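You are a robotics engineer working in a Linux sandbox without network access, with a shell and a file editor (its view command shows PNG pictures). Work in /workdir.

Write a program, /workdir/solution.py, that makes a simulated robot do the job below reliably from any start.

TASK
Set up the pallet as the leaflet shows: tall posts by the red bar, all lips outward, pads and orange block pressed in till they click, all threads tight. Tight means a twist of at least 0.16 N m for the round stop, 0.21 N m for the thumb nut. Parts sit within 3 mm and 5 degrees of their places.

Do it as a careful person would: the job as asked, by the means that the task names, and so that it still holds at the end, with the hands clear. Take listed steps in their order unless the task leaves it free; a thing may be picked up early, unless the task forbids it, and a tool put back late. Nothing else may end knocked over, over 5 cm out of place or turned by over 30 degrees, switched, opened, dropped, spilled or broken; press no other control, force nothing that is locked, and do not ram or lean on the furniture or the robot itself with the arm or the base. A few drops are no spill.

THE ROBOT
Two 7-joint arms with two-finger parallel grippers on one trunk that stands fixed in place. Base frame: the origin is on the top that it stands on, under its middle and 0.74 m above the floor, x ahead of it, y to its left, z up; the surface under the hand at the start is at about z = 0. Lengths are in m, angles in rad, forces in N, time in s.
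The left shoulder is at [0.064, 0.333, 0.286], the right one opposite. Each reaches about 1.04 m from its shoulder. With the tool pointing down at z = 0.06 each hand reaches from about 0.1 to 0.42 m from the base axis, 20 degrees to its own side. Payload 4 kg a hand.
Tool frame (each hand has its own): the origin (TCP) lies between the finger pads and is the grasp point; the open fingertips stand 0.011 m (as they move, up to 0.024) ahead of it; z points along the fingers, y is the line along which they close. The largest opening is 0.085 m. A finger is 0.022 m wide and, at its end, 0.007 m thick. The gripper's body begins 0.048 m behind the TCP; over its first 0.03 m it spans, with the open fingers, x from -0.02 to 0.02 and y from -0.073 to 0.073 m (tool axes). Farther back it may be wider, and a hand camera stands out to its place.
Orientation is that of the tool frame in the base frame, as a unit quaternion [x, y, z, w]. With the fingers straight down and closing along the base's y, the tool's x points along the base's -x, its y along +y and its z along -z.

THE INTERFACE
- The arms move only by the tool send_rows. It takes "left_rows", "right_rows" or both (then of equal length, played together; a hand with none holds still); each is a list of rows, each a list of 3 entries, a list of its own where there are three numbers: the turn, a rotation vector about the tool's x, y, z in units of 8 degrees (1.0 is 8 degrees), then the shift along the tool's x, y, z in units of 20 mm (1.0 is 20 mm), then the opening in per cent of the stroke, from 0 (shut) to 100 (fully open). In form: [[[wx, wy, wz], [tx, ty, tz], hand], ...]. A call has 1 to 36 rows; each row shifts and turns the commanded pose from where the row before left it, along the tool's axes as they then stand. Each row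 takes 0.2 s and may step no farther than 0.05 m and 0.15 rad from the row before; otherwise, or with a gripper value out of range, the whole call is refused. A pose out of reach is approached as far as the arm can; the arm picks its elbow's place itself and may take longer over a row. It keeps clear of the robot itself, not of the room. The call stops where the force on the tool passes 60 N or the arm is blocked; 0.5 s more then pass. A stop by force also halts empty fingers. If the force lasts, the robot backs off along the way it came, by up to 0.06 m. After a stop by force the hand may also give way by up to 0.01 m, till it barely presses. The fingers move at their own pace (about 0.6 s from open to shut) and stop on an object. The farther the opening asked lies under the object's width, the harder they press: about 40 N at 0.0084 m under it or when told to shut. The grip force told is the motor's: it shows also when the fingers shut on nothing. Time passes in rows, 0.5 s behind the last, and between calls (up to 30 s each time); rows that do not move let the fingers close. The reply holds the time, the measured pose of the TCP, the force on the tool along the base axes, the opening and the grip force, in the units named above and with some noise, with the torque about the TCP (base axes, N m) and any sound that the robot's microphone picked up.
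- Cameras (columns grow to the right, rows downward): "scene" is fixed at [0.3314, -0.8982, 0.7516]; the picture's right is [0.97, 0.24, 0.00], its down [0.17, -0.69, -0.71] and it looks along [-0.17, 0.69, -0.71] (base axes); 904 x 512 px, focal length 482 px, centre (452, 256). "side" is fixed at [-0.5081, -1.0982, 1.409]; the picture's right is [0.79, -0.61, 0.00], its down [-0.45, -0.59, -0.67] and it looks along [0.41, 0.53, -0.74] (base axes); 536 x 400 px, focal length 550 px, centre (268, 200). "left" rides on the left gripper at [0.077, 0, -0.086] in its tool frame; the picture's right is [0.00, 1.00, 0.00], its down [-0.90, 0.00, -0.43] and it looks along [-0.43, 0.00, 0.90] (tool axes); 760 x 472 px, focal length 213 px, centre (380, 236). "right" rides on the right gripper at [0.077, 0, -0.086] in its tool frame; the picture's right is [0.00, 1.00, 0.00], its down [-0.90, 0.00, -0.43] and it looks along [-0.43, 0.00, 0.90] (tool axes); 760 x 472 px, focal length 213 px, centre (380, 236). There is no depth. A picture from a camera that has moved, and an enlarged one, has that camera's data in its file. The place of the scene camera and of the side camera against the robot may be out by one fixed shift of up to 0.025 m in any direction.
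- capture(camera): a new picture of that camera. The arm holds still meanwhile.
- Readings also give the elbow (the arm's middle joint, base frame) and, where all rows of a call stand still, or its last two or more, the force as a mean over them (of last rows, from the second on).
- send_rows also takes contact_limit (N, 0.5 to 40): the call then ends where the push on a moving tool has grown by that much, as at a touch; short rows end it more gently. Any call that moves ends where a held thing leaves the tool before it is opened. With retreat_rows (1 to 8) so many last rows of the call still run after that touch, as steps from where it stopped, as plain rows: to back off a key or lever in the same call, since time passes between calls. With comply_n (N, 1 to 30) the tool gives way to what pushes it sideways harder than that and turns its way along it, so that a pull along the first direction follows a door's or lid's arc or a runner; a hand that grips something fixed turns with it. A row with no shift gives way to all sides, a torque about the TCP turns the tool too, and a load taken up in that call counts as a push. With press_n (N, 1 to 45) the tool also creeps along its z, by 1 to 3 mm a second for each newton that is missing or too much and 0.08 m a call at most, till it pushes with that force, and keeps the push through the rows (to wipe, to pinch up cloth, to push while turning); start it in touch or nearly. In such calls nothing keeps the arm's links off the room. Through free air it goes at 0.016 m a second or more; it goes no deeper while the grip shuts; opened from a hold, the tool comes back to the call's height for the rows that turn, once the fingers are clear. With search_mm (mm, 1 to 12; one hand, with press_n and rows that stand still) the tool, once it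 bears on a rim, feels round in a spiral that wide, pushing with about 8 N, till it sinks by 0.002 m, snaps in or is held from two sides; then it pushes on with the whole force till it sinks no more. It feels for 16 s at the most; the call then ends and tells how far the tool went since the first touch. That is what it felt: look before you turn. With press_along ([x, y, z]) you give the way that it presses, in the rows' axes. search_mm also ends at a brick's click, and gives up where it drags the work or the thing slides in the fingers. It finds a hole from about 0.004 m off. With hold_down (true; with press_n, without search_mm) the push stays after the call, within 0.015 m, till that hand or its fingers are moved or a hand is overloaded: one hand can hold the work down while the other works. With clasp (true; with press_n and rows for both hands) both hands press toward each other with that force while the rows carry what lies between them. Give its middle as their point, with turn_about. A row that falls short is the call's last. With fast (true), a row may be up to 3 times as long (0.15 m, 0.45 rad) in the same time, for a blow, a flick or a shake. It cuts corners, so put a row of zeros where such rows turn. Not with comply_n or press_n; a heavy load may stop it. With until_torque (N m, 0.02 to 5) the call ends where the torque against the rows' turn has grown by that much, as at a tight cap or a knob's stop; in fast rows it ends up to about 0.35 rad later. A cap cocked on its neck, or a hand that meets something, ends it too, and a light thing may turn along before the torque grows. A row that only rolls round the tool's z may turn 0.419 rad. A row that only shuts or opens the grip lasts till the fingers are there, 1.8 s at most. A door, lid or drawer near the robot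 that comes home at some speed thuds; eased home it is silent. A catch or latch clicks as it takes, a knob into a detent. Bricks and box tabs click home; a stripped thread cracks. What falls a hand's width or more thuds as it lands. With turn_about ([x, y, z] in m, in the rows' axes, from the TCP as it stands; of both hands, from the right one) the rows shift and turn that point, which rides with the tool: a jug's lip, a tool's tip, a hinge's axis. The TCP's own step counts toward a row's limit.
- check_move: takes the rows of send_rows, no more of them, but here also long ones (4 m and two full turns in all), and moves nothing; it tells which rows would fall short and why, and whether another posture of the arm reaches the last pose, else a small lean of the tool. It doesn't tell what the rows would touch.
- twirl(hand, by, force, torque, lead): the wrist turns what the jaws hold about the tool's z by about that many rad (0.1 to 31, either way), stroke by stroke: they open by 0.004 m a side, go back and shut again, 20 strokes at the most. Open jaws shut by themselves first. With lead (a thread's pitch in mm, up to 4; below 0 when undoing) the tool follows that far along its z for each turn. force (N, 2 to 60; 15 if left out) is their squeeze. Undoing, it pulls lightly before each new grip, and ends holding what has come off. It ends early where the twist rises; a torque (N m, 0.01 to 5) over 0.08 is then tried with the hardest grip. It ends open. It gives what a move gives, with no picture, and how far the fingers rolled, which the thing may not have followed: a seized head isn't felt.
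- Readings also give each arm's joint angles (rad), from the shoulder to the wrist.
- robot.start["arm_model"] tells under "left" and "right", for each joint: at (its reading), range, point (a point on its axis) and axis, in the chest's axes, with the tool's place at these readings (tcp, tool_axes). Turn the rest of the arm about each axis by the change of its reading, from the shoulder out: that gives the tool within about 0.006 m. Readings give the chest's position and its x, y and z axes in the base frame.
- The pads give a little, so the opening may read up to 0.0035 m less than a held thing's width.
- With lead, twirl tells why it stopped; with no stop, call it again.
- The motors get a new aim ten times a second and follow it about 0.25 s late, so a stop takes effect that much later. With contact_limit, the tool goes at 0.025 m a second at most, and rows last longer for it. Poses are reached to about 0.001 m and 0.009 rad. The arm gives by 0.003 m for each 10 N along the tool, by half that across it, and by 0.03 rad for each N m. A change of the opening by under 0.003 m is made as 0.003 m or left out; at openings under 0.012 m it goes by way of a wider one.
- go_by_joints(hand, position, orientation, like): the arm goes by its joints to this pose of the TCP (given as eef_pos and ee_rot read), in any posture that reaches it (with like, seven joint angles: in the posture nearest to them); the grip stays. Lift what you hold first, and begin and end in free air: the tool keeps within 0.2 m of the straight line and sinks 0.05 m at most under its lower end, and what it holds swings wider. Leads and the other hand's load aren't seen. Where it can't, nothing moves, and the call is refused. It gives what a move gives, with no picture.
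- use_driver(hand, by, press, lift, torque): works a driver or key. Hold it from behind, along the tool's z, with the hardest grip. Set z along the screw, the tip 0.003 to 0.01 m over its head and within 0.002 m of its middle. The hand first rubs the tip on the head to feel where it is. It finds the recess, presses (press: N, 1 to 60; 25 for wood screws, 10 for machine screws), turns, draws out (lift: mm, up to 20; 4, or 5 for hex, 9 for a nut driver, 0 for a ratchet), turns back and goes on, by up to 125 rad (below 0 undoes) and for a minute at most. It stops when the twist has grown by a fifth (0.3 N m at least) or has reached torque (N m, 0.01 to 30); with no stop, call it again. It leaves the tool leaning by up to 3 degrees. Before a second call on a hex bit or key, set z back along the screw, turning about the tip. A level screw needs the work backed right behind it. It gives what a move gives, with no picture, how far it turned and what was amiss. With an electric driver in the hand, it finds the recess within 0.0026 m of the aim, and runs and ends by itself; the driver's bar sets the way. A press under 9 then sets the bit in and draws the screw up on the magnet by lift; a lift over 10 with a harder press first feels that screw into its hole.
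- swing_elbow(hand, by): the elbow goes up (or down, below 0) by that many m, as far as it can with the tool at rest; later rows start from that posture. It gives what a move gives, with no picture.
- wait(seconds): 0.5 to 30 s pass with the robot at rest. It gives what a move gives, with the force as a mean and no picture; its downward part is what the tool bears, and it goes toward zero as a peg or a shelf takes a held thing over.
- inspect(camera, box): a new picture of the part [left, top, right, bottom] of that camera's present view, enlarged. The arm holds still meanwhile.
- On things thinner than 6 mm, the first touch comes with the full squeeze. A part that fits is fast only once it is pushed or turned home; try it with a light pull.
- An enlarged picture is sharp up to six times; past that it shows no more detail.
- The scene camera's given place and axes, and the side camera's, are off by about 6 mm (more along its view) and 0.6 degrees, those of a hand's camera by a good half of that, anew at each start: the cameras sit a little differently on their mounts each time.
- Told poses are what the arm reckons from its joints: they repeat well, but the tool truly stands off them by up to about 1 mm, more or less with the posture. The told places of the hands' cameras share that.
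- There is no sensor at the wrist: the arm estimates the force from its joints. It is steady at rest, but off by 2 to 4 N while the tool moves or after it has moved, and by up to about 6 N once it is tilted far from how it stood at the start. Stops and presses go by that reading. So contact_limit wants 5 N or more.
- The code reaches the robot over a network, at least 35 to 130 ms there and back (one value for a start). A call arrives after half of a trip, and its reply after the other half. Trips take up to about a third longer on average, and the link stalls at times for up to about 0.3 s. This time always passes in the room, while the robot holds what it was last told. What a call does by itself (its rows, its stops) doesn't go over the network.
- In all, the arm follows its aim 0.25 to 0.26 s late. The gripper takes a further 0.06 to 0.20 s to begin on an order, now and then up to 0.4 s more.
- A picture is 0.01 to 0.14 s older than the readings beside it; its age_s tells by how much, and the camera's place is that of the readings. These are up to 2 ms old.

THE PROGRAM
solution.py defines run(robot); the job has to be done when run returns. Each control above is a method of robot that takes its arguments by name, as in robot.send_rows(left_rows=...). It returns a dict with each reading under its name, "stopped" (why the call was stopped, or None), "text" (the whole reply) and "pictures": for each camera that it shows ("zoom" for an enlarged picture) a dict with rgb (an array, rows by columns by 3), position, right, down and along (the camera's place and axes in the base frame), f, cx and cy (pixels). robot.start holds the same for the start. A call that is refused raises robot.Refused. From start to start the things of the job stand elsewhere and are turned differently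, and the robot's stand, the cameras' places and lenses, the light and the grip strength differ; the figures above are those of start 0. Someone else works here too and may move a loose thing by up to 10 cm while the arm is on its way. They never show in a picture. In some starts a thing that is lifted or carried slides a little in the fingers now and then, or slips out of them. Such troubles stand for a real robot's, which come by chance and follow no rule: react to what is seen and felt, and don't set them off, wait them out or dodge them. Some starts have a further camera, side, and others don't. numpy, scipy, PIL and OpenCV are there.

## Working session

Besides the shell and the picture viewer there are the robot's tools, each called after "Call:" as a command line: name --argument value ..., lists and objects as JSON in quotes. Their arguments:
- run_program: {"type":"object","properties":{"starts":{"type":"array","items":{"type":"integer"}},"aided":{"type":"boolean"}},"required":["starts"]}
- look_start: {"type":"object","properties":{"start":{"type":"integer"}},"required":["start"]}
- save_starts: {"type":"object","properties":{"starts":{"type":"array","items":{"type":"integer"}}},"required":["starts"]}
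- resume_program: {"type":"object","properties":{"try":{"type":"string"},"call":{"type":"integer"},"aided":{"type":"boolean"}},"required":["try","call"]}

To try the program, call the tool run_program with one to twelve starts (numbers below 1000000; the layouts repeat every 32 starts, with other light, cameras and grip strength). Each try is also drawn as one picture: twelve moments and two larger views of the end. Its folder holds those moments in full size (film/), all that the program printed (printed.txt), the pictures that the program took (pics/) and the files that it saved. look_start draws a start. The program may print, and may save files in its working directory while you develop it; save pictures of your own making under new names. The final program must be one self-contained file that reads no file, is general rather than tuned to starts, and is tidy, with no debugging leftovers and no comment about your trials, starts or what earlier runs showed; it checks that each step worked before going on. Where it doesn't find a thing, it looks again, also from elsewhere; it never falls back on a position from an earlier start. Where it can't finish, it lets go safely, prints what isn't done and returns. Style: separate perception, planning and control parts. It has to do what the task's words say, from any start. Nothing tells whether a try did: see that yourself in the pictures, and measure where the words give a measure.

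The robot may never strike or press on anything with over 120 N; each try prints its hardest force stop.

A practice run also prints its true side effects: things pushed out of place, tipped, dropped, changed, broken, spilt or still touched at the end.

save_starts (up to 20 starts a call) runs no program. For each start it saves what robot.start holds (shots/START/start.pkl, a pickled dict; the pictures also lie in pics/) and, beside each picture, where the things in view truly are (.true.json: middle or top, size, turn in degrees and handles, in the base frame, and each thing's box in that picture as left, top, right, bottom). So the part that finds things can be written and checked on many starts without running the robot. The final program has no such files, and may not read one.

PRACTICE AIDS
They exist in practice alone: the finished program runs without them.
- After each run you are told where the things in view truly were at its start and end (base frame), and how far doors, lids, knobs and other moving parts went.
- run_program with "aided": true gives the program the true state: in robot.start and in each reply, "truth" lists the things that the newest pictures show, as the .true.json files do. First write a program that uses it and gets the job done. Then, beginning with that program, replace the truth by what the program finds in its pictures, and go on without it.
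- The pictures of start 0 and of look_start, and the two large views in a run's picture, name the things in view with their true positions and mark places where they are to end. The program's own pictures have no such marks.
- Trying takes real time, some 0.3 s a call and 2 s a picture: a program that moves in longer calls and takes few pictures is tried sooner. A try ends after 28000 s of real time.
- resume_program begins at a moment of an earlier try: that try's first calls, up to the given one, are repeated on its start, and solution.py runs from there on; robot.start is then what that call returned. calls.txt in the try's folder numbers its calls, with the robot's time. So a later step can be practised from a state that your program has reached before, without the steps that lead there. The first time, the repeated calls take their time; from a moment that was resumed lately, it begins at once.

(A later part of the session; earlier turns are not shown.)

```bash
cd /workdir && cat src/00_base.py src/10_shapes.py src/20_kin.py
```

```text
import itertools
from dataclasses import dataclass, field

import cv2
import numpy as np
from scipy.spatial import ConvexHull
from scipy.spatial.transform import Rotation

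MM = 1e-3
X, Y, Z = np.eye(3)
SIDES = ("left", "right")


# =============================================================================
# Geometry
# =============================================================================

def unit(v):
    v = np.asarray(v, float)
    return v / np.maximum(np.linalg.norm(v, axis=-1, keepdims=True), 1e-12)


def rot(vector):
    return Rotation.from_rotvec(vector).as_matrix()


def pose(position=(0, 0, 0), axes=np.eye(3)):
    """A rigid transform (or a stack of them) as a 4 x 4 matrix."""
    position, axes = np.asarray(position, float), np.asarray(axes, float)
    T = np.zeros(np.broadcast_shapes(position.shape[:-1], axes.shape[:-2]) + (4, 4))
    T[..., :3, :3], T[..., :3, 3], T[..., 3, 3] = axes, position, 1
    return T


def turn(axis, angle):
    return pose(axes=rot(np.multiply.outer(angle, axis)))


def inverse(T):
    axes = np.swapaxes(T[..., :3, :3], -1, -2)
    return pose(-(axes @ T[..., :3, 3:])[..., 0], axes)


def apply(T, points):
    return points @ np.swapaxes(T[..., :3, :3], -1, -2) + T[..., None, :3, 3]


def shifted(T, by):
    return pose(by) @ T


def angle_between(A, B):
    trace = np.einsum("...ij,...ij->...", A[..., :3, :3], B[..., :3, :3])
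    return np.arccos(np.clip((trace - 1) / 2, -1, 1))


def frame(z, y):
    """Axes with the given z, and with y as near to the given one as can be."""
    z = unit(z)
    x = unit(np.cross(y, z))
    return np.stack(np.broadcast_arrays(x, np.cross(z, x), z), -1)


class Solids:
    """Boxes and cylinders (along their z), for distances and lines of sight."""

    def __init__(self, poses=(), halves=(), rounds=()):
        self.poses = np.array(poses, float).reshape(-1, 4, 4)
        self.halves = np.array(halves, float).reshape(-1, 3)
        self.rounds = np.array(rounds, bool)

    def __len__(self):
        return len(self.halves)

    def __add__(self, other):
        return Solids(np.concatenate([self.poses, other.poses]), np.concatenate([self.halves, other.halves]),
                      np.concatenate([self.rounds, other.rounds]))

    def __getitem__(self, which):
        return Solids(self.poses[which], self.halves[which], self.rounds[which])

    def moved(self, T):
        return Solids(T @ self.poses, self.halves, self.rounds)

    def grown(self, by):
        return Solids(self.poses, self.halves + by, self.rounds)

    def _local(self, points):
        """Points (n, 3) in the frame of each solid, as (3, solids, n)."""
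        back = inverse(self.poses).transpose(1, 0, 2)[:3].astype(np.float32)
        return (back[..., :3].reshape(-1, 3) @ points.T.astype(np.float32)).reshape(3, len(self), -1) + back[..., 3:]

    def distances(self, points):
        """Signed distance from each solid (rows) to each point (columns)."""
        x, y, z = np.abs(self._local(points))
        x[self.rounds] = np.hypot(x[self.rounds], y[self.rounds])
        y[self.rounds] = 0
        for values, half in zip((x, y, z), self.halves.T.astype(np.float32)):
            values -= half[:, None]
        inner = np.minimum(np.maximum(np.maximum(x, y), z), 0)
        return np.sqrt(np.maximum(x, 0) ** 2 + np.maximum(y, 0) ** 2 + np.maximum(z, 0) ** 2) + inner

    def distance(self, points):
        if not len(self):
            return np.ones(points.shape[:-1])
        return self.distances(points.reshape(-1, 3)).min(0).reshape(points.shape[:-1])

    def near(self, centre, radius):
        return self[self.distances(np.reshape(centre, (-1, 3))).min(1) < radius] if len(self) else self

    def hide(self, points, eye):
        """Which of the points cannot be seen from the eye."""
        if not len(self) or not len(points):
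            return np.zeros(len(points), bool)
        start = self._local(points)
        way = self._local(eye[None]) - start + np.float32(1e-9)
        half = self.halves.T[..., None].astype(np.float32)
        a, b = (-half - start) / way, (half - start) / way
        enter, leave = np.minimum(a, b).max(0), np.maximum(a, b).min(0)
        square = way[0] ** 2 + way[1] ** 2
        middle = -(start[0] * way[0] + start[1] * way[1]) / square
        chord = np.sqrt(np.maximum(middle ** 2 - (start[0] ** 2 + start[1] ** 2 - half[0] ** 2) / square, 0))
        enter = np.where(self.rounds[:, None], np.maximum(enter, middle - chord), enter)
        leave = np.where(self.rounds[:, None], np.minimum(leave, middle + chord), leave)
        return (np.maximum(enter, 0) < np.minimum(leave, 1)).any(0)

    def corners(self):
        """For each solid, points whose hull it is."""
        return [apply(T, half * np.concatenate([ring(1, z, 16) if is_round else rectangle(2, 2, z) for z in (-1, 1)]))
                for T, half, is_round in zip(self.poses, self.halves, self.rounds)]

    def skin(self, spacing):
        """Points spread over the surfaces."""
        points = []
        for T, half, is_round in zip(self.poses, self.halves, self.rounds):
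            steps = [np.linspace(-1, 1, int(np.ceil(2 * h / spacing)) + 1) for h in half]
            cube = np.stack(np.meshgrid(*steps), -1).reshape(-1, 3)
            cube = cube[np.abs(cube).max(1) > 0.999]
            if is_round:
                cube[:, :2] = unit(cube[:, :2]) * np.abs(cube[:, :2]).max(1, keepdims=True)
            points.append(apply(T, cube * half))
        return np.concatenate(points)


def box(low, high, scale=MM):
    low, high = np.array(low) * scale, np.array(high) * scale
    return Solids([pose((low + high) / 2)], [np.abs(high - low) / 2], [False])


def rod(a, b, radius, scale=MM):
    a, b = np.array(a) * scale, np.array(b) * scale
    axes = frame(b - a, np.eye(3)[np.abs(b - a).argmin()])
    return Solids([pose((a + b) / 2, axes)], [[radius * scale, radius * scale, np.linalg.norm(b - a) / 2]], [True])


def ring(radius, z, count=32, at=(0, 0)):
    angle = np.arange(count) * 2 * np.pi / count
    return np.stack([at[0] + radius * np.cos(angle), at[1] + radius * np.sin(angle), np.full(count, float(z))], 1)


def rectangle(length, width, z, at=(0, 0), corner=0):
    """Corners in anticlockwise order, rounded off if asked."""
    points = []
    for k, sign in enumerate(np.array([(1, 1), (-1, 1), (-1, -1), (1, -1)])):
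        for angle in (k + np.linspace(0, 1, 5 if corner else 1)) * np.pi / 2:
            xy = at + sign * (np.array([length, width]) / 2 - corner) + corner * np.array([np.cos(angle), np.sin(angle)])
            points.append([*xy, z])
    return np.array(points, float)


# =============================================================================
# What the things look like (drawn in mm)
# =============================================================================

SMOOTH, CREASE, RIM = 0, 1, 2


def loft(*rings):
    """The edges of a skin over anticlockwise rings: ends, the two faces' normals and the sort."""
    here = np.array(rings, float)
    ahead = np.roll(here, -1, 1)
    sides = unit(np.cross(ahead[1:] - here[:-1], here[1:] - ahead[:-1]))
    cap = np.broadcast_to(unit(np.cross(here[0], ahead[0]).sum(0)), (1,) + here.shape[1:])
    faces = np.concatenate([-cap, sides, cap])
    edges = np.concatenate([np.concatenate([here, ahead, faces[:-1], faces[1:]], 2).reshape(-1, 12),
                            np.concatenate([here[:-1], here[1:], np.roll(sides, 1, 1), sides], 2).reshape(-1, 12)])
    bend = (edges[:, 6:9] * edges[:, 9:12]).sum(1)
    return np.column_stack([edges, np.where(bend < 0.6, CREASE, SMOOTH)])


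def lathe(*profile, at=(0, 0)):
    return loft(*[ring(radius, z, at=at) for radius, z in profile])


def rim(loop):
    """The edge of a hole or a dark mark that is seen with its loop running anticlockwise."""
    ahead = np.roll(loop, -1, 0)
    normal = np.broadcast_to(unit(np.cross(loop, ahead).sum(0)), loop.shape)
    return np.column_stack([loop, ahead, normal, normal, np.full(len(loop), RIM)])


class Shape:
    """A thing's colour, its solids, and points along its edges."""

    def __init__(self, colour, solids, edges, spacing=1.5, folds=1, flips=False):
        """folds: how often it looks the same in a turn about z (0: always); flips: also upside down."""
        self.colour, self.solids, self.folds, self.flips = colour, solids, folds, flips
        edges = np.concatenate(edges)
        length = np.linalg.norm(edges[:, 3:6] - edges[:, :3], axis=1)
        counts = np.maximum(np.round(length / spacing), 1).astype(int)
        share = np.concatenate([(np.arange(n) + 0.5) / n for n in counts])[:, None]
        self.corners = edges[ConvexHull(edges[:, :3]).vertices, :3] * MM
        self.stretch = np.repeat(length / counts / spacing, counts)
        edges = np.repeat(edges, counts, 0)
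        self.points = (edges[:, :3] * (1 - share) + edges[:, 3:6] * share) * MM
        self.tangents = unit(edges[:, 3:6] - edges[:, :3])
        self.faces = edges[:, 6:12].reshape(-1, 2, 3)
        self.sorts = edges[:, 12].astype(int)
        self.outward = np.where(self.sorts[:, None] == RIM, np.cross(self.faces[:, 0], self.tangents),
                                unit(self.faces.sum(1)))
        self.middle = (self.corners.min(0) + self.corners.max(0)) / 2
        self.radius = np.linalg.norm(self.corners - self.middle, axis=1).max()

    def twins(self, count=24):
        """The turns that leave the shape as it is."""
        count = self.folds or count
        turns = turn(Z, np.arange(count) * 2 * np.pi / count)
        return np.concatenate([turns, turns @ turn(X, np.pi)]) if self.flips else turns

    def twin_near(self, T, other):
        """The same placing of the shape as T, with its axes as near as can be to those of the other."""
        twins = T @ self.twins(360)
        return twins[angle_between(twins, other).argmin()]

    def difference(self, T, other):
        """How far apart two placings are, and by what angle."""
        return (np.linalg.norm(apply(T, self.middle[None]) - apply(other, self.middle[None])),
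                angle_between(T @ self.twins(72), other).min())

class Kinematics:
    """Forward and inverse kinematics of one arm, on stacks of postures."""

    def __init__(self, model, chest):
        self.limits = np.array(model["range"])
        points, axes = np.array(model["point"]) + chest, unit(model["axis"])
        self._set(points, axes, pose(np.array(model["tcp"]) + chest, self._square(model["tool_axes"])))
        links = self.links(-np.array([model["at"]]))[0]
        self._set(np.einsum("kij,kj->ki", links[:, :3, :3], points) + links[:, :3, 3],
                  np.einsum("kij,kj->ki", links[:, :3, :3], axes), links[6] @ self.tool)
        self.shoulder = np.array([*self.points[0, :2], self.points[1, 2]])
        self.upper = self.points[3, 2] - self.points[1, 2]
        self.fore = self.points[5, 2] - self.points[3, 2]
        self.hand = self.tool[2, 3] - self.points[5, 2]

    @staticmethod
    def _square(tool_axes):
        return frame(tool_axes[2], tool_axes[1])

    def _set(self, points, axes, tool):
        self.points, self.axes, self.tool = points, axes, tool
        self.cross = np.cross(axes[:, None], -np.eye(3))

    def links(self, q):
        """How each of the seven links is moved from the upright zero posture."""
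        s, c = np.sin(q)[..., None, None], np.cos(q)[..., None, None]
        R = np.eye(3) + s * self.cross + (1 - c) * (self.cross @ self.cross)
        T = pose(self.points - (R @ self.points[..., None])[..., 0], R)
        for k in range(1, 7):
            T[:, k] = T[:, k - 1] @ T[:, k]
        return T

    def forward(self, q):
        return self.links(q)[:, 6] @ self.tool

    def joints(self, q):
        """The places of the joints and the pose of the tool."""
        T = self.links(q)
        return (T[..., :3, :3] @ self.points[..., None])[..., 0] + T[..., :3, 3], T[:, 6] @ self.tool

    def follow(self, q, target, rounds=5):
        """The postures nearest to q that put the tool at target, and which of them do."""
        q = q.copy()
        for k in range(rounds + 1):
            T = self.links(q)
            tool = T[:, 6] @ self.tool
            error = np.concatenate([target[:, :3, 3] - tool[:, :3, 3],
                                    0.5 * np.cross(tool[:, :3, :3], target[:, :3, :3], axis=1).sum(2)], 1)
            if k == rounds:
                break
            axes = (T[..., :3, :3] @ self.axes[..., None])[..., 0]
            points = (T[..., :3, :3] @ self.points[..., None])[..., 0] + T[..., :3, 3]
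            J = np.concatenate([np.cross(axes, tool[:, None, :3, 3] - points), axes], 2)
            step = (J @ np.linalg.solve(np.swapaxes(J, 1, 2) @ J + 1e-5 * np.eye(6), error[..., None]))[..., 0]
            q += step / np.maximum(1, np.abs(step).max(1, keepdims=True) / 0.4)
        inside = ((q > self.limits[:, 0] + 0.04) & (q < self.limits[:, 1] - 0.04)).all(1)
        return q, inside & (np.abs(error).max(1) < 5e-4) & (angle_between(tool, target) < 0.1)

    def solve(self, target, swivel, flip=1):
        """Postures for tool poses; swivel swings the elbow away from its highest place."""
        wrist = target[:, :3, 3] - self.hand * target[:, :3, 2] - self.shoulder
        span = np.linalg.norm(wrist, axis=1, keepdims=True)
        line = wrist / span
        along = (self.upper ** 2 - self.fore ** 2 + span ** 2) / (2 * span)
        side = unit(np.cross(Z, line))
        out = np.cos(swivel)[:, None] * np.cross(line, side) + np.sin(swivel)[:, None] * side
        elbow = along * line + np.sqrt(np.maximum(self.upper ** 2 - along ** 2, 1e-4)) * out
        q = np.zeros((len(target), 7))
        back = np.tile(np.eye(3), (len(target), 1, 1))
        for k, way in ((0, unit(elbow)), (2, unit(wrist - elbow)), (4, target[:, :3, 2])):
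            way = (back @ way[..., None])[..., 0]
            sign = flip if k == 4 else 1
            lean = sign * np.cross(self.axes[k + 1], Z)
            q[:, k] = np.arctan2(np.cross(lean, way) @ self.axes[k], way @ lean)
            q[:, k + 1] = sign * np.arccos(np.clip(way[:, 2], -1, 1))
            back = rot(-q[:, k + 1, None] * self.axes[k + 1]) @ rot(-q[:, k, None] * self.axes[k]) @ back
        roll = (back @ target[:, :3, :1])[..., 0]
        q[:, 6] = np.arctan2(np.cross(self.tool[:3, 0], roll) @ self.axes[6], roll @ self.tool[:3, 0])
        return self.follow(q, target, 4)
```

```bash
cd /workdir && cat src/30_view.py src/31_locate.py
```

```text
# =============================================================================
# Perception
# =============================================================================

# Tints as (green against red and blue, red against blue), in logarithms, less those of the bench.
TINTS = {"bench": (0, 0), "cream": (-0.19, 0.205), "slate": (-0.2, -0.01), "black": (-0.19, 0.17),
         "blue": (-0.23, -1.0), "orange": (-0.13, 1.5), "red": (-0.75, 1.35)}


class View:
    """One picture with its camera. mount is the shared correction of the camera's told pose."""

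    def __init__(self, picture, mount, screens=Solids()):
        self.rgb, self.mount, self.screens = picture["rgb"], mount, screens
        self.told = pose(picture["position"], frame(picture["along"], picture["down"]))
        self.f, self.centre = picture["f"], np.array([picture["cx"], picture["cy"]]) - 0.5
        self.size = np.array(self.rgb.shape[1::-1])
        self._blurred, self._masks, self._tint = {}, {}, None

    @property
    def pose(self):
        return self.told @ self.mount.error

    @property
    def eye(self):
        return self.pose[:3, 3]

    def project(self, points):
        local = (points - self.eye) @ self.pose[:3, :3]
        return self.centre + self.f * local[..., :2] / np.maximum(local[..., 2:], 1e-3), local[..., 2]

    def rays(self, pixels):
        flat = (np.asarray(pixels, float) - self.centre) / self.f
        return unit(np.concatenate([flat, np.ones(flat.shape[:-1] + (1,))], -1)) @ self.pose[:3, :3].T

    def at_height(self, pixels, z):
        rays = self.rays(pixels)
        return self.eye + rays * (z - self.eye[2]) / np.minimum(rays[..., 2:], -1e-3)

    def inside(self, pixels, border=2):
        return ((pixels > border) & (pixels < self.size - 1 - border)).all(-1)

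    def sees(self, points, border=2):
        pixels, depth = self.project(points)
        return self.inside(pixels, border) & (depth > 0.02) & ~self.screens.hide(points, self.eye)

    @staticmethod
    def sample(image, pixels):
        flat = np.clip(pixels, -9, 9999).astype(np.float32).reshape(-1, 2)
        padded = np.resize(flat, (len(flat) // 1024 + 1, 1024, 2))
        values = cv2.remap(image, padded, None, cv2.INTER_LINEAR, borderMode=cv2.BORDER_REPLICATE)
        return values.reshape((-1,) + image.shape[2:])[:len(flat)].reshape(pixels.shape[:-1] + image.shape[2:])

    def blurred(self, sigma):
        if sigma not in self._blurred:
            self._blurred[sigma] = cv2.GaussianBlur(self.rgb.astype(np.float32), (0, 0), sigma)
        return self._blurred[sigma]

    def tint(self):
        """Greenness, warmth and brightness of each pixel against those of the bench."""
        if self._tint is None:
            r, g, b = np.moveaxis(np.log(self.blurred(1) + 4), -1, 0)
            tint = np.stack([g - (r + b) / 2, r - b, (r + g + b) / 3], -1)
            coarse = tint[::4, ::4]
            green = coarse[(coarse[..., 0] > 0.16) & (np.abs(coarse[..., 1]) < 0.4) & (coarse[..., 2] > 3.6)]
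            if len(green) > 0.12 * coarse[..., 0].size:
                self.mount.bench = np.median(green, 0)
            self._tint = tint - self.mount.bench.astype(np.float32)
        return self._tint

    def mask(self, colour):
        """How much each pixel is of that colour, from 0 to 1."""
        if colour not in self._masks:
            green, warm, light = np.moveaxis(self.tint(), -1, 0)
            grey = ramp(green, -0.07, -0.13) * ramp(green, -0.36, -0.28) * ramp(warm, 0.5, 0.36)
            if colour == "bench":
                mask = ramp(green, -0.13, -0.07) * ramp(np.abs(warm), 0.25, 0.15)
            elif colour == "cream":
                mask = grey * ramp(warm, 0.07, 0.13) * ramp(light, -0.95, -0.65)
            elif colour == "black":
                mask = grey * ramp(warm, 0.04, 0.11) * ramp(light, -0.2, -0.45)
            elif colour == "slate":
                mask = grey * ramp(warm, 0.11, 0.05) * ramp(warm, -0.3, -0.18) * ramp(light, 0.35, 0.15)
            elif colour == "blue":
                mask = ramp(warm, -0.3, -0.6)
            else:
                redness = ramp((green + 0.19) / np.maximum(warm - 0.2, 0.1), -0.15, -0.3)
                mask = ramp(warm, 0.45, 0.8) * (redness if colour == "red" else 1 - redness)
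            self._masks[colour] = mask.astype(np.float32)
        return self._masks[colour]

    def cover(self, solids):
        """The pixels that the solids take up."""
        image = np.zeros(self.rgb.shape[:2], np.uint8)
        for corners in solids.corners():
            depth = self.project(corners)[1] - 0.01
            front, back = depth > 0, depth <= 0
            if front.any():
                share = (depth[front, None] / (depth[front, None] - depth[back]))[..., None]
                cut = (corners[front, None] * (1 - share) + corners[back] * share).reshape(-1, 3)
                pixels = self.project(np.concatenate([corners[front], cut]))[0]
                cv2.fillConvexPoly(image, cv2.convexHull(np.round(pixels).astype(np.int32)), 1)
        return image > 0


def ramp(values, zero, one):
    return np.clip((values - zero) / (one - zero), 0, 1)


@dataclass
class Mount:
    """What is learnt about a camera: how it truly sits, and how the bench's green looks to it."""
    error: np.ndarray = field(default_factory=lambda: np.eye(4))
    bench: np.ndarray = field(default_factory=lambda: np.array([0.21, -0.06, 4.55]))


@dataclass
class Edges:
    """Edge points of a shape, and where a picture shows them."""
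    view: View
    points: np.ndarray
    pixels: np.ndarray
    normals: np.ndarray
    weights: np.ndarray
    stretch: np.ndarray
    outline: np.ndarray

    def misfit(self, T):
        """How far each point is off across its edge (m), and how a twist in the camera's frame moves it."""
        local = apply(inverse(self.view.pose) @ T, self.points)
        flat = local[:, :2] / local[:, 2:]
        off = (((self.pixels - self.view.centre) / self.view.f - flat) * self.normals).sum(1) * local[:, 2]
        slope = np.column_stack([self.normals, -(self.normals * flat).sum(1)])
        return off, np.column_stack([slope, np.cross(local, slope)])


def find_edges(shape, T, view, reach, others=Solids()):
    """Looks up to reach (m) to both sides of each visible edge point for that edge in the picture."""
    eye = apply(inverse(T), view.eye[None])[0]
    facing = np.einsum("nkj,nj->nk", shape.faces, unit(eye - shape.points))
    outline = facing[:, 0] * facing[:, 1] < 0
    is_rim = shape.sorts == RIM
    inner = (shape.sorts == CREASE) & (facing.min(1) > 0.12) & (reach < 2.1 * MM)
    use = np.flatnonzero(outline | inner | is_rim & (facing[:, 0] > 0.25))
    use = use[~shape.solids.grown(-0.5 * MM).hide(shape.points[use], eye)]
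    points = apply(T, shape.points[use])
    seen = view.sees(points) & ~others.hide(points, view.eye)
    use, points = use[seen], points[seen]
    if not len(use):
        return Edges(view, points, *np.zeros((2, 0, 2)), *np.zeros((2, 0)), np.zeros(0, bool))
    pixels, depth = view.project(points)
    along = unit(view.project(points + 1e-4 * shape.tangents[use] @ T[:3, :3].T)[0] - pixels)
    normals = along[:, ::-1] * [1, -1]
    outward = view.project(points + 1e-4 * shape.outward[use] @ T[:3, :3].T)[0] - pixels
    normals *= np.where((normals * outward).sum(1) < 0, -1, 1)[:, None]

    span = max(reach * view.f / np.median(depth), 2.5)
    step = max(span / 12, 0.7)
    offsets = np.arange(-int(span / step) - 2, int(span / step) + 3) * step
    lines = pixels[:, None] + offsets[:, None] * normals[:, None]
    image = view.blurred(1 if step < 1.6 else 2)
    profile = sum(view.sample(image, lines + k * max(step, 1.5) * along[:, None]) for k in (-1, 0, 1)) / 3
    change = profile[:, 2:] - profile[:, :-2]
    slope = np.linalg.norm(change, axis=2)
    contrast = slope[:, 1:-1] / (profile[:, 2:-2].mean(2) + 25) / min(step, 1.5)
    peak = (slope[:, 1:-1] >= slope[:, :-2]) & (slope[:, 1:-1] > slope[:, 2:])
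    own, beyond = (view.sample(view.mask(shape.colour), lines[:, 2:-2] + k * max(2.2, step) * normals[:, None])
                   for k in (-1, 1))
    likely = np.where(outline[use, None], (0.05 + 0.95 * own) * (1 - 0.65 * beyond), 0.5 * own * beyond)
    likely = np.where(is_rim[use, None], (0.05 + 0.95 * own) * (change[:, 1:-1].sum(2) < 0), likely)
    worth = peak * likely * ramp(contrast, 0.02, 0.06) * (0.5 + np.minimum(contrast, 0.5))
    best = (worth * np.exp(-(offsets[2:-2] / span) ** 2)).argmax(1)
    rows = np.arange(len(use))
    left, top, right = (slope[rows, best + k] for k in range(3))
    offset = offsets[best + 2] + step * np.clip(0.5 * (right - left) / (2 * top - left - right + 1e-6), -0.5, 0.5)
    return Edges(view, shape.points[use], pixels + offset[:, None] * normals, normals, worth[rows, best],
                 shape.stretch[use], outline[use] | is_rim[use])


def twist_map(T):
    """Carries a twist (shift, turn) from the frame T into the frame that T is given in."""
    M = np.zeros((6, 6))
    M[:3, :3] = M[3:, 3:] = T[:3, :3]
    M[:3, 3:] = np.cross(T[:3, 3], T[:3, :3], axis=0)
    return M


def twisted(T, twist):
    return T @ pose(twist[:3], rot(twist[3:]))


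def twist_between(A, B):
    D = inverse(A) @ B
    return np.concatenate([D[:3, 3], Rotation.from_matrix(D[:3, :3]).as_rotvec()])


def robust(off, scale):
    return np.maximum(1 - (off / scale) ** 2, 0) ** 2


FREE = (0.02, 0.02, 0.02, 0.5, 0.5, 0.5)
LEVEL = (0.02, 0.02, 0.02, 1e-5, 1e-5, 0.5)
EDGE_NOISE = 0.5 * MM


def fit(shape, T, views, reaches=(4, 3, 2, 1.2, 0.7), slack=FREE, axes=np.eye(3), others=Solids()):
    """Moves the shape from T onto its edges in the views; slack is how freely, along and about the axes."""
    start = pose(T[:3, 3], axes)
    hold = inverse(start) @ T
    pivot, stiffness = start, np.diag(1 / np.array(slack) ** 2)
    for reach in np.array(reaches) * MM:
        found = [find_edges(shape, pivot @ hold, view, reach, others) for view in views]
        for scale in (1.6, 1.1):
            H, g = stiffness.copy(), -stiffness @ twist_between(start, pivot)
            for edges in found:
                off, J = edges.misfit(pivot @ hold)
                J = J @ twist_map(inverse(edges.view.pose) @ pivot)
                weight = edges.weights * edges.stretch * robust(off, scale * reach) / EDGE_NOISE ** 2
                H += J.T @ (J * weight[:, None])
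                g += J.T @ (weight * off)
            pivot = twisted(pivot, np.linalg.solve(H, g))
    return pivot @ hold


def calibrate(shape, T, views, reaches=(5, 4, 3, 2, 1.2, 0.8)):
    """Fits a level thing and, with it, the way the cameras sit on their mounts."""
    mounts = list({id(view.mount): view.mount for view in views}.values())
    slack = np.concatenate([LEVEL] + [(4 * MM,) * 3 + (0.007,) * 3] * len(mounts))
    for reach in np.array(reaches) * MM:
        found = [find_edges(shape, T, view, reach) for view in views]
        for scale in (1.6, 1.1):
            H, g = np.diag(1 / slack ** 2), np.zeros(len(slack))
            for k, mount in enumerate(mounts, 1):
                g[6 * k:6 * k + 6] = -twist_between(np.eye(4), mount.error) / slack[-6:] ** 2
                for edges in (e for e in found if e.view.mount is mount):
                    off, own = edges.misfit(T)
                    J = np.zeros((len(off), len(slack)))
                    J[:, :6], J[:, 6 * k:6 * k + 6] = own @ twist_map(inverse(edges.view.pose) @ T), -own
                    weight = edges.weights * robust(off, scale * max(reach, 1.5 * MM)) / (4 * EDGE_NOISE) ** 2
                    H += J.T @ (J * weight[:, None])
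                    g += J.T @ (weight * off)
            step = np.linalg.solve(H, g).reshape(-1, 6)
            T = twisted(T, step[0])
            for mount, twist in zip(mounts, step[1:]):
                mount.error = twisted(mount.error, twist)
    return T


class Patch:
    """A small picture, aimed straight at a place, of how well each pixel speaks for a colour."""

    def __init__(self, view, shape, place, play, alike, cells=14):
        self.eye, self.cell = view.eye, shape.radius / cells
        self.axes = frame(place - view.eye, view.pose[:3, 1])
        self.range = np.linalg.norm(place - view.eye)
        self.half, self.margin = cells + 3, int(play / self.cell) + 2
        steps = (np.arange(2 * (2 * (self.half + self.margin) + 1)) / 2 - self.half - self.margin - 0.25) * self.cell
        points = place + steps[None, :, None] * self.axes[:, 0] + steps[:, None, None] * self.axes[:, 1]
        pixels = view.project(points)[0]
        evidence = 2 * view.sample(view.mask(shape.colour), pixels) - 1
        flat = points.reshape(-1, 3)
        evidence[alike.hide(self.eye + 4 * (flat - self.eye), self.eye).reshape(evidence.shape) & (evidence > 0)] = 0
        evidence[~view.sees(flat).reshape(evidence.shape)] = 0
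        self.evidence = cv2.resize(evidence, None, fx=0.5, fy=0.5, interpolation=cv2.INTER_AREA)

    def flat(self, points):
        local = (points - self.eye) @ self.axes
        return local[..., :2] / local[..., 2:] * self.range / self.cell

    def scores(self, hulls, shifts):
        """The evidence within the outline of the hulls, for each of the shifts of flat()."""
        stencil = np.zeros((2 * self.half + 1,) * 2, np.uint8)
        for hull in hulls:
            outline = cv2.convexHull(np.round((self.flat(hull) + self.half) * 16).astype(np.int32))
            cv2.fillConvexPoly(stencil, outline, 1, shift=4)
        sums = cv2.matchTemplate(self.evidence, stencil.astype(np.float32), cv2.TM_CCORR)
        cell = np.clip(np.round(shifts).astype(int) + self.margin, 0, 2 * self.margin)
        return sums[cell[:, 1], cell[:, 0]] * self.cell ** 2


def likely_poses(shape, views, place, orientations, play, alike, count):
    """The poses near a place, among the given orientations, whose outlines take in most of the colour."""
    patches = [Patch(view, shape, place, 1.6 * play, alike) for view in views]
    steps = np.linspace(-play, play, 2 * min(int(play / patches[0].cell), 7) + 1)
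    places = place + np.stack(np.meshgrid(steps, steps, steps), -1).reshape(-1, 3)
    shifts = [patch.flat(places) for patch in patches]
    hulls = [corners - shape.middle for corners in shape.solids.grown(-0.4 * patches[0].cell).corners()]
    found = []
    for R in orientations:
        turned = [hull @ R.T + place for hull in hulls]
        total = sum(patch.scores(turned, shift) for patch, shift in zip(patches, shifts))
        total[places[:, 2] + ((shape.corners - shape.middle) @ R[2]).min() < -2.5 * MM] = -1
        best = total.argmax()
        found.append((total[best], pose(places[best] - R @ shape.middle, R)))
    poses = []
    for _, T in sorted(found, key=lambda item: -item[0]):
        if all(shape.difference(T, other)[1] > 0.45 for other in poses):
            poses.append(T)
        if len(poses) == count:
            break
    return poses


def agreement(shape, T, views, others=Solids()):
    """The share of a shape's visible edges that the views show where they should be."""
    shown = total = 0
    for view in views:
        grain = max(0.6 * MM, 1.2 * np.linalg.norm(T[:3, 3] - view.eye) / view.f)
        edges = find_edges(shape, T, view, min(1.5 * grain, 2 * MM), others)
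        weight = edges.stretch * np.where(edges.outline, 1, 0.4)
        shown += (weight * ramp(edges.weights, 0.02, 0.15) * robust(edges.misfit(T)[0], 2 * grain)).sum()
        total += weight.sum()
    return shown / (total + 5)
```

```bash
cd /workdir && cat tools/meas.py tools/meas2.py tools/dev.py tools/build.py tools/truth.py tools/m.py exp/lib.py
```

```text
from dev import *
D=pickle.load(open('runs/006_start14/data.pkl','rb'))
M={h:Mount() for h in SIDES}
V=[View(d['pic'],M[d['side']]) for d in D]
def views(n): return [v for v,d in zip(V,D) if d['name']==n]
def measure(build,p,T,vs,slack=FREE,iters=3,reach=1.0,refit=True):
    """Gauss-Newton on shape parameters by finite differences of the found edge offsets."""
    names=list(p)
    for it in range(iters):
        sh=build(**p)
        Ts=[fit(sh,T,[v],(1.5,1,0.7),slack=(0.0003,)*3+(0.003,)*3) if refit else T for v in vs]
        rowsJ=[];rowsr=[];rowsw=[]
        shs=[build(**{**p,n:p[n]+1e-4}) for n in names]
        assert all(len(s.points)==len(sh.points) for s in shs),[n for n,s in zip(names,shs) if len(s.points)!=len(sh.points)]
        from scipy.spatial import cKDTree
        tr=cKDTree(sh.points)
        H=np.eye(len(names)+6*len(vs))*1e-9;g=np.zeros(len(H))
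        H[:len(names),:len(names)]+=np.eye(len(names))*1e-3
        for k,(v,Tv) in enumerate(zip(vs,Ts)):
            e=find_edges(sh,Tv,v,reach*MM); idx=tr.query(e.points)[1]
            off,Jc=e.misfit(Tv); R=(inverse(v.pose)@Tv)
            J=np.zeros((len(off),len(H)))
            for j,s in enumerate(shs): J[:,j]=(Jc[:,:3]*((s.points-sh.points)[idx]@R[:3,:3].T)).sum(1)/1e-4/MM
            sl=slice(len(names)+6*k,len(names)+6*k+6)
            J[:,sl]=Jc@twist_map(R)/MM
            w=e.weights*e.stretch*robust(off,reach*MM)/0.3**2
            H+=J.T@(J*w[:,None]);g+=J.T@(w*off/MM)
            S=np.diag(1/np.array((0.0003,)*3+(0.002,)*3)**2)*(1 if refit else 1e4)
            H[sl,sl]+=S; g[sl]-=S@twist_between(T,Tv)
        d=np.linalg.solve(H,g); sd=np.sqrt(np.diag(np.linalg.inv(H)))
        p={n:p[n]+d[j] for j,n in enumerate(names)}
        T=fit(build(**p),T,vs,(1.5,1),slack=slack)
    print({n:f'{p[n]:.2f}~{sd[j]:.2f}' for j,n in enumerate(names)})
    print('pose',T[:3,3]*1e3,Rotation.from_matrix(T[:3,:3]).as_euler('xyz',degrees=True))
    return p,T
def deck(x1=-70,x2=50,y=56,s=20.6,sx=-10,sl=24.5,sw=10.4,L=-150,W=85,R=85,t=12):
    a=np.linspace(-np.pi/2,np.pi/2,15)
    out=np.vstack([np.c_[150-R+R*np.cos(a),W*np.sin(a)],[[L,W],[L,-W]]])
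    e=[loft(np.c_[out,np.full(len(out),-t)],np.c_[out,np.zeros(len(out))])]
    e+=[rim(rectangle(s,s,0,(x,k*y))) for x in (x1,x2) for k in(-1,1)]+[rim(rectangle(sl,sw,0,(sx,0)))]
    return Shape('cream',box((-150,-85,-t),(65,85,0))+rod((65,0,-t),(65,0,0),84.5),e,2.53)
if __name__=='__main__':
    T=pose([0.29,0.1,0.026],rot(-Z*np.pi/2))
    t=time.time();T=calibrate(deck(),T,views('deck'),(8,6,5,4,3,2,1.2,0.8,0.8)); print(time.time()-t)
    print(T,{h:twist_between(np.eye(4),m.error)*1e3 for h,m in M.items()})
    p,T=measure(deck,dict(x1=-70,x2=50,y=56,s=20.6,sx=-10,sl=24.5,sw=10.4,L=-150,W=85,R=85,t=12),T,views('deck'),LEVEL,reach=1.5)
    for v in views('deck'):
        print(twist_between(T,fit(deck(**p),T,[v],(1.5,1,0.7),LEVEL))[[0,1,2,5]]*1e3)
    mont([overlay(deck(**p),T,v) for v in views('deck')[:4]],2).save('view/a.png')
from meas import *
def deck(x1=-68,x2=52,y=56,s=20.4,sx=-8,sl=24.4,sw=10.4,L=-150,W=85,R=85,t=14,n=13):
    a=np.linspace(-np.pi/2,np.pi/2,n)
    out=np.vstack([np.c_[150-R+R*np.cos(a),W*np.sin(a)],[[L,W],[L,-W]]])
    e=[loft(np.c_[out,np.full(len(out),-t)],np.c_[out,np.zeros(len(out))])]
    e+=[rim(rectangle(s,s,0,(x,k*y))) for x in (x1,x2) for k in(-1,1)]+[rim(rectangle(sl,sw,0,(sx,0)))]
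    return Shape('cream',box((-150,-85,-t),(65,85,0))+rod((65,0,-t),(65,0,0),84.5),e,2.53)
for v,d in zip(V,D):
    v.told[:3,3]-=np.array({'left':[-0.542,0.502,0.801],'right':[1.091,-0.1,0.774]}[d['side']])*MM
TD=pose([0.29,0.1,0.026],rot(-Z*np.pi/2))
TD=calibrate(deck(),TD,views('deck'),(8,6,5,4,3,2,1.2,0.8,0.8))
def post(H=52,a=34,b=38,lt=8,lh=20,ly=19,ch=5,cv=6,s=20,sd=12,sc=1.5,hy=-3,hr=4.1):
    prof=np.array([(-b/2,0),(b/2,0),(b/2,H+lh),(b/2-lt+ch,H+lh),(b/2-lt,H+lh-cv),(b/2-lt,H),(-b/2,H)])
    e=[loft(np.c_[np.full(7,-a/2),prof],np.c_[np.full(7,a/2),prof]),loft(rectangle(s-2*sc,s-2*sc,-sd),rectangle(s,s,-sd+sc),rectangle(s,s,0)),rim(ring(hr,H,16,(0,hy)))]
    return Shape('cream',box((-17,-19,0),(17,19,H))+box((-17,11,H),(17,19,H+lh-cv))+box((-17,16,H),(17,19,H+lh))+box((-9.5,-9.5,-12),(9.5,9.5,0)),e,1.53)
def pad(R=9,h=10,c=1,r=4,d=8,e=1):
    return Shape('blue',rod((0,0,0),(0,0,9.5),9)+rod((0,0,-7.5),(0,0,0),3.9),[lathe((r-e,-d),(r,-d+e),(r,0),(R,0),(R,h-c),(R-c,h))],1.03,folds=0)
def block(a=40,b=24,h=12,c=1.,r1=6,r2=4.6,tl=24,tw=10):
    return Shape('orange',box((-20,-12,0),(20,12,12))+box((-12,-5,-8),(12,5,0)),[loft(rectangle(a-2*c,b-2*c,0,corner=0.5),rectangle(a,b,c,corner=1.5),rectangle(a,b,h-c,corner=1.5),rectangle(a-2*c,b-2*c,h,corner=0.5)),loft(rectangle(tl,tw,-8),rectangle(tl,tw,0)),rim(ring(r1,h,24)),rim(ring(r2,h,24)[::-1])*np.r_[np.ones(6),-np.ones(6),1]],1.53,folds=2)
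def bar(a=24,b=100,h=20,c=4,y=28,r=3.3):
    return Shape('red',box((-11.5,-49,-10),(11.5,49,10)),[loft(rectangle(a,b,-h/2,corner=c),rectangle(a,b,h/2,corner=c))]+[rim(ring(r,k*h/2,16,(0,j*y))[::k]) for k in(1,-1) for j in(1,-1)],1.53,folds=2,flips=True)
def stop(R=17.5,h=60,c=2,cz=2,r=4,r2=5):
    return Shape('cream',rod((0,0,-30),(0,0,28),17.5),[lathe((R,-h/2),(R,h/2-cz),(R-c,h/2)),rim(ring(r,-h/2,16)[::-1]),rim(ring(r2,h/2,16))],1.53,folds=0)
def nut(R=13.2,w=0.8,h=17,r=3):
    a=np.arange(54)*2*np.pi/54; o=(R+w*np.cos(9*a))[:,None]*np.c_[np.cos(a),np.sin(a)]
    return Shape('black',rod((0,0,-8.5),(0,0,8.5),13.2),[loft(np.c_[o,np.full(54,-h/2)],np.c_[o,np.full(54,h/2)]),rim(ring(r,h/2,16)),rim(ring(r,-h/2,16)[::-1])],1.53,folds=9,flips=True)
def ors(ups,n=24):
    return [rot(Z*a)@frame(u,np.eye(3)[np.abs(u).argmin()]).T for u in np.array(ups,float) for a in np.arange(n)*2*np.pi/n]
def loc(sh,vs,P,O):
    t=time.time();Ts=likely_poses(sh,vs,np.array(P),O,0.012,Solids(),4);t1=time.time()
    Ts=[fit(sh,T,vs) for T in Ts];sc=[agreement(sh,T,vs) for T in Ts]
    print('scores',np.array(sc),t1-t,time.time()-t1)
    return Ts[np.argmax(sc)]
import inspect
def defaults(f,skip=()): return {k:v.default for k,v in inspect.signature(f).parameters.items() if k not in skip}
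if __name__=='__main__':
    print(TD[:3,3]*1e3,{h:twist_between(np.eye(4),m.error)*1e3 for h,m in M.items()})
    for v in views('deck'): print(twist_between(TD,fit(deck(),TD,[v],(1.5,1,0.7),LEVEL))[[0,1,2,5]]*1e3,end='')
    print()
    ims=[]
    for name,f,P,ups,skip in (('tall_lying',post,[0.436,0.387,0.017],[Z,X,-X,Y,-Y],('ly',)),('tall',post,[0.299,0.54,0.042],[Z,X,-X,Y,-Y],('ly',)),('bar',bar,[0.312,-0.151,0.024],[Z,X],()),('stop',stop,[0.404,-0.116,0.018],[X],()),('nut',nut,[0.42,-0.257,0.009],[Z],()),('block',block,[0.338,-0.417,0.01],[Z],()),('pad',pad,[0.153,-0.255,0.009],[Z,-Z],())):
        vs=views(name);T=loc(f(),vs,P,ors(ups))
        print(name); p,T=measure(f,defaults(f,skip),T,vs,reach=1.5,iters=4)
        print('agree',agreement(f(**p),T,vs))
        v=vs[1];Tv=fit(f(**p),T,[v],(1,0.7),slack=(0.0003,)*3+(0.003,)*3)
        ims.append(overlay(f(**p),Tv,v)[:,100:660])
    mont(ims,3).save('view/a.png')
import glob,os,sys,pickle,time
sys.path.insert(0,'/workdir/tools')
from mont import mont
for _f in sorted(glob.glob('/workdir/src/*.py')): exec(compile(open(_f).read(),_f,'exec'))
np.set_printoptions(precision=3,suppress=True,linewidth=170)
def overlay(shape,T,view,reach=1*MM,img=None,crop=False):
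    im=view.rgb.copy() if img is None else img
    e=find_edges(shape,T,view,reach)
    px=view.project(apply(T,e.points))[0]
    for p,w,o in zip(px,e.weights,e.misfit(T)[0]):
        c=(0,255,0) if w>0.1 and abs(o)<0.5*MM else (255,255,0) if w>0.1 else (255,0,255)
        cv2.circle(im,tuple(np.round(p*16).astype(int).tolist()),12,c,-1,cv2.LINE_AA,4)
    return im
"""build.py [exp.py [max_prefix]] : concatenates src/*.py (and an experiment) into solution.py"""
import sys,glob,os
top=sys.argv[2] if len(sys.argv)>2 else '99'
s=''.join(open(f).read() for f in sorted(glob.glob('/workdir/src/*.py')) if os.path.basename(f)[:2]<=top)
if len(sys.argv)>1:
    for f in sys.argv[1].split(','): s+='\n\n'+open(f).read()
open('/workdir/solution.py','w').write(s)
compile(s,'solution.py','exec')
print(len(s.splitlines()),'lines')
import json,pickle,glob
def truth(s):
    out=[]
    for f in sorted(glob.glob(f'/workdir/shots/{s}/pics/000_*.true.json')):
        for t in json.load(open(f))['things']:
            if not any(u['name']==t['name'] and u['centre']==t['centre'] for u in out): out.append(t)
    return out
import sys
sys.path.insert(0,'/workdir/tools')
from mont import *
out,cols,scale=sys.argv[1],int(sys.argv[2]),float(sys.argv[3])
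mont([Image.open(f).convert('RGB') for f in sys.argv[4:]],cols,scale).save('/workdir/view/'+out+'.png')
import pickle,time
np.set_printoptions(precision=4,suppress=True,linewidth=160)
CAM=pose([0.077,0,-0.086],np.c_[[0,1,0],[-0.9026,0,-0.4305],[-0.4305,0,0.9026]])
def down(yaw=0,pitch=0,roll=0):
    return rot(Z*yaw)@rot(-Y*pitch)@rot(X*roll)@np.diag([-1.,1,-1])
class Rb:
    def __init__(s,robot):
        s.r=robot; s.last=robot.start; s.grip={'left':100,'right':100}; s.data=[]
        s.k={h:Kinematics(robot.start['arm_model'][h],np.array(robot.start['chest position'])) for h in SIDES}
    def T(s,h): return pose(s.last[h+'_eef_pos'],Rotation.from_quat(s.last[h+'_ee_rot']).as_matrix())
    def q(s,h): return np.array(s.last[h+'_joint angles'])
    def rows(s,h,T,step=0.04,rstep=0.13):
        T0=s.T(h);rv=Rotation.from_matrix(T0[:3,:3].T@T[:3,:3]).as_rotvec();d=T[:3,3]-T0[:3,3]
        n=int(max(1,np.ceil(np.linalg.norm(d)/step),np.ceil(np.linalg.norm(rv)/rstep)))
        return [[list(rv/n/np.radians(8)),list((T0[:3,:3]@rot(rv*i/n)).T@d/n/0.02),s.grip[h]] for i in range(n)]
    def line(s,h,T,step=0.04,still=0,**k):
        rows=s.rows(h,T,step)+[[[0,0,0],[0,0,0],s.grip[h]]]*still
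        while rows:
            s.last=s.r.send_rows(**{h+'_rows':rows[:36]},**k); rows=rows[36:]
        return s.last
    def hand(s,h,gap,n=1):
        s.grip[h]=float(np.clip(gap/0.085*100,0,100))
        s.last=s.r.send_rows(**{h+'_rows':[[[0,0,0],[0,0,0],s.grip[h]]]*n}); return s.last
    def ik(s,h,T,sw=(0,.2,-.2,.4,-.4)):
        q,ok=s.k[h].solve(np.repeat(T[None],len(sw),0),np.array(sw,float))
        return q[ok.argmax()] if ok.any() else None
    def jump(s,h,T,sw=(0,.2,-.2,.4,-.4),verbose=False):
        q=s.ik(h,T,sw)
        if q is None: print('no ik',h,T[:3,3]); return False
        t=s.last['time_s'];w=time.time()
        try: s.last=s.r.go_by_joints(hand=h,position=list(T[:3,3]),orientation=list(Rotation.from_matrix(T[:3,:3]).as_quat()),like=list(q))
        except s.r.Refused as e: print('refused',h,T[:3,3],e); return False
        if verbose or s.last['stopped']: print('jump',h,T[:3,3],'stopped',s.last['stopped'],'dq',s.q(h)-q,'dp',(s.T(h)-T)[:3,3]*1e3,'dang',angle_between(s.T(h),T),'t',s.last['time_s']-t,time.time()-w)
        return True
    def zoom(s,h,P,half,name):
        d=apply(inverse(s.T(h)@CAM),np.array([P],float))[0]
        u=380+213*d[0]/d[2]; v=236+213*d[1]/d[2]; r=213*half/d[2]
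        box=[int(max(0,u-r*1.6)),int(max(0,v-r)),int(min(760,u+r*1.6)),int(min(472,v+r))]
        o=s.r.inspect(camera=h,box=box)['pictures']['zoom']
        s.data.append(dict(name=name,side=h,pic=o,last={k:v for k,v in s.last.items() if k!='pictures'},box=box))
        return o
    def look(s,h,P,dist,R,half,name,verbose=False):
        T=pose([0,0,0],R);C=T@CAM
        T[:3,3]=np.array(P)-C[:3,2]*dist-C[:3,3]
        if s.jump(h,T,verbose=verbose):
            s.last=s.r.wait(seconds=0.5)
            return s.zoom(h,P,half,name)
    def save(s): pickle.dump(s.data,open('data.pkl','wb'))
    def brief(s,h,tag=''):
        l=s.last; ex={k:v for k,v in l.items() if not (k.startswith(('left_','right_','chest')) or k in('text','pictures','truth','time_s'))}
        print(tag,'t',l['time_s'],'p',np.array(l[h+'_eef_pos']),'F',l[h+'_force'],'M',l[h+'_wrist_torque'],'gap',l[h+'_finger_gap'],l[h+'_finger_force'],ex)
```

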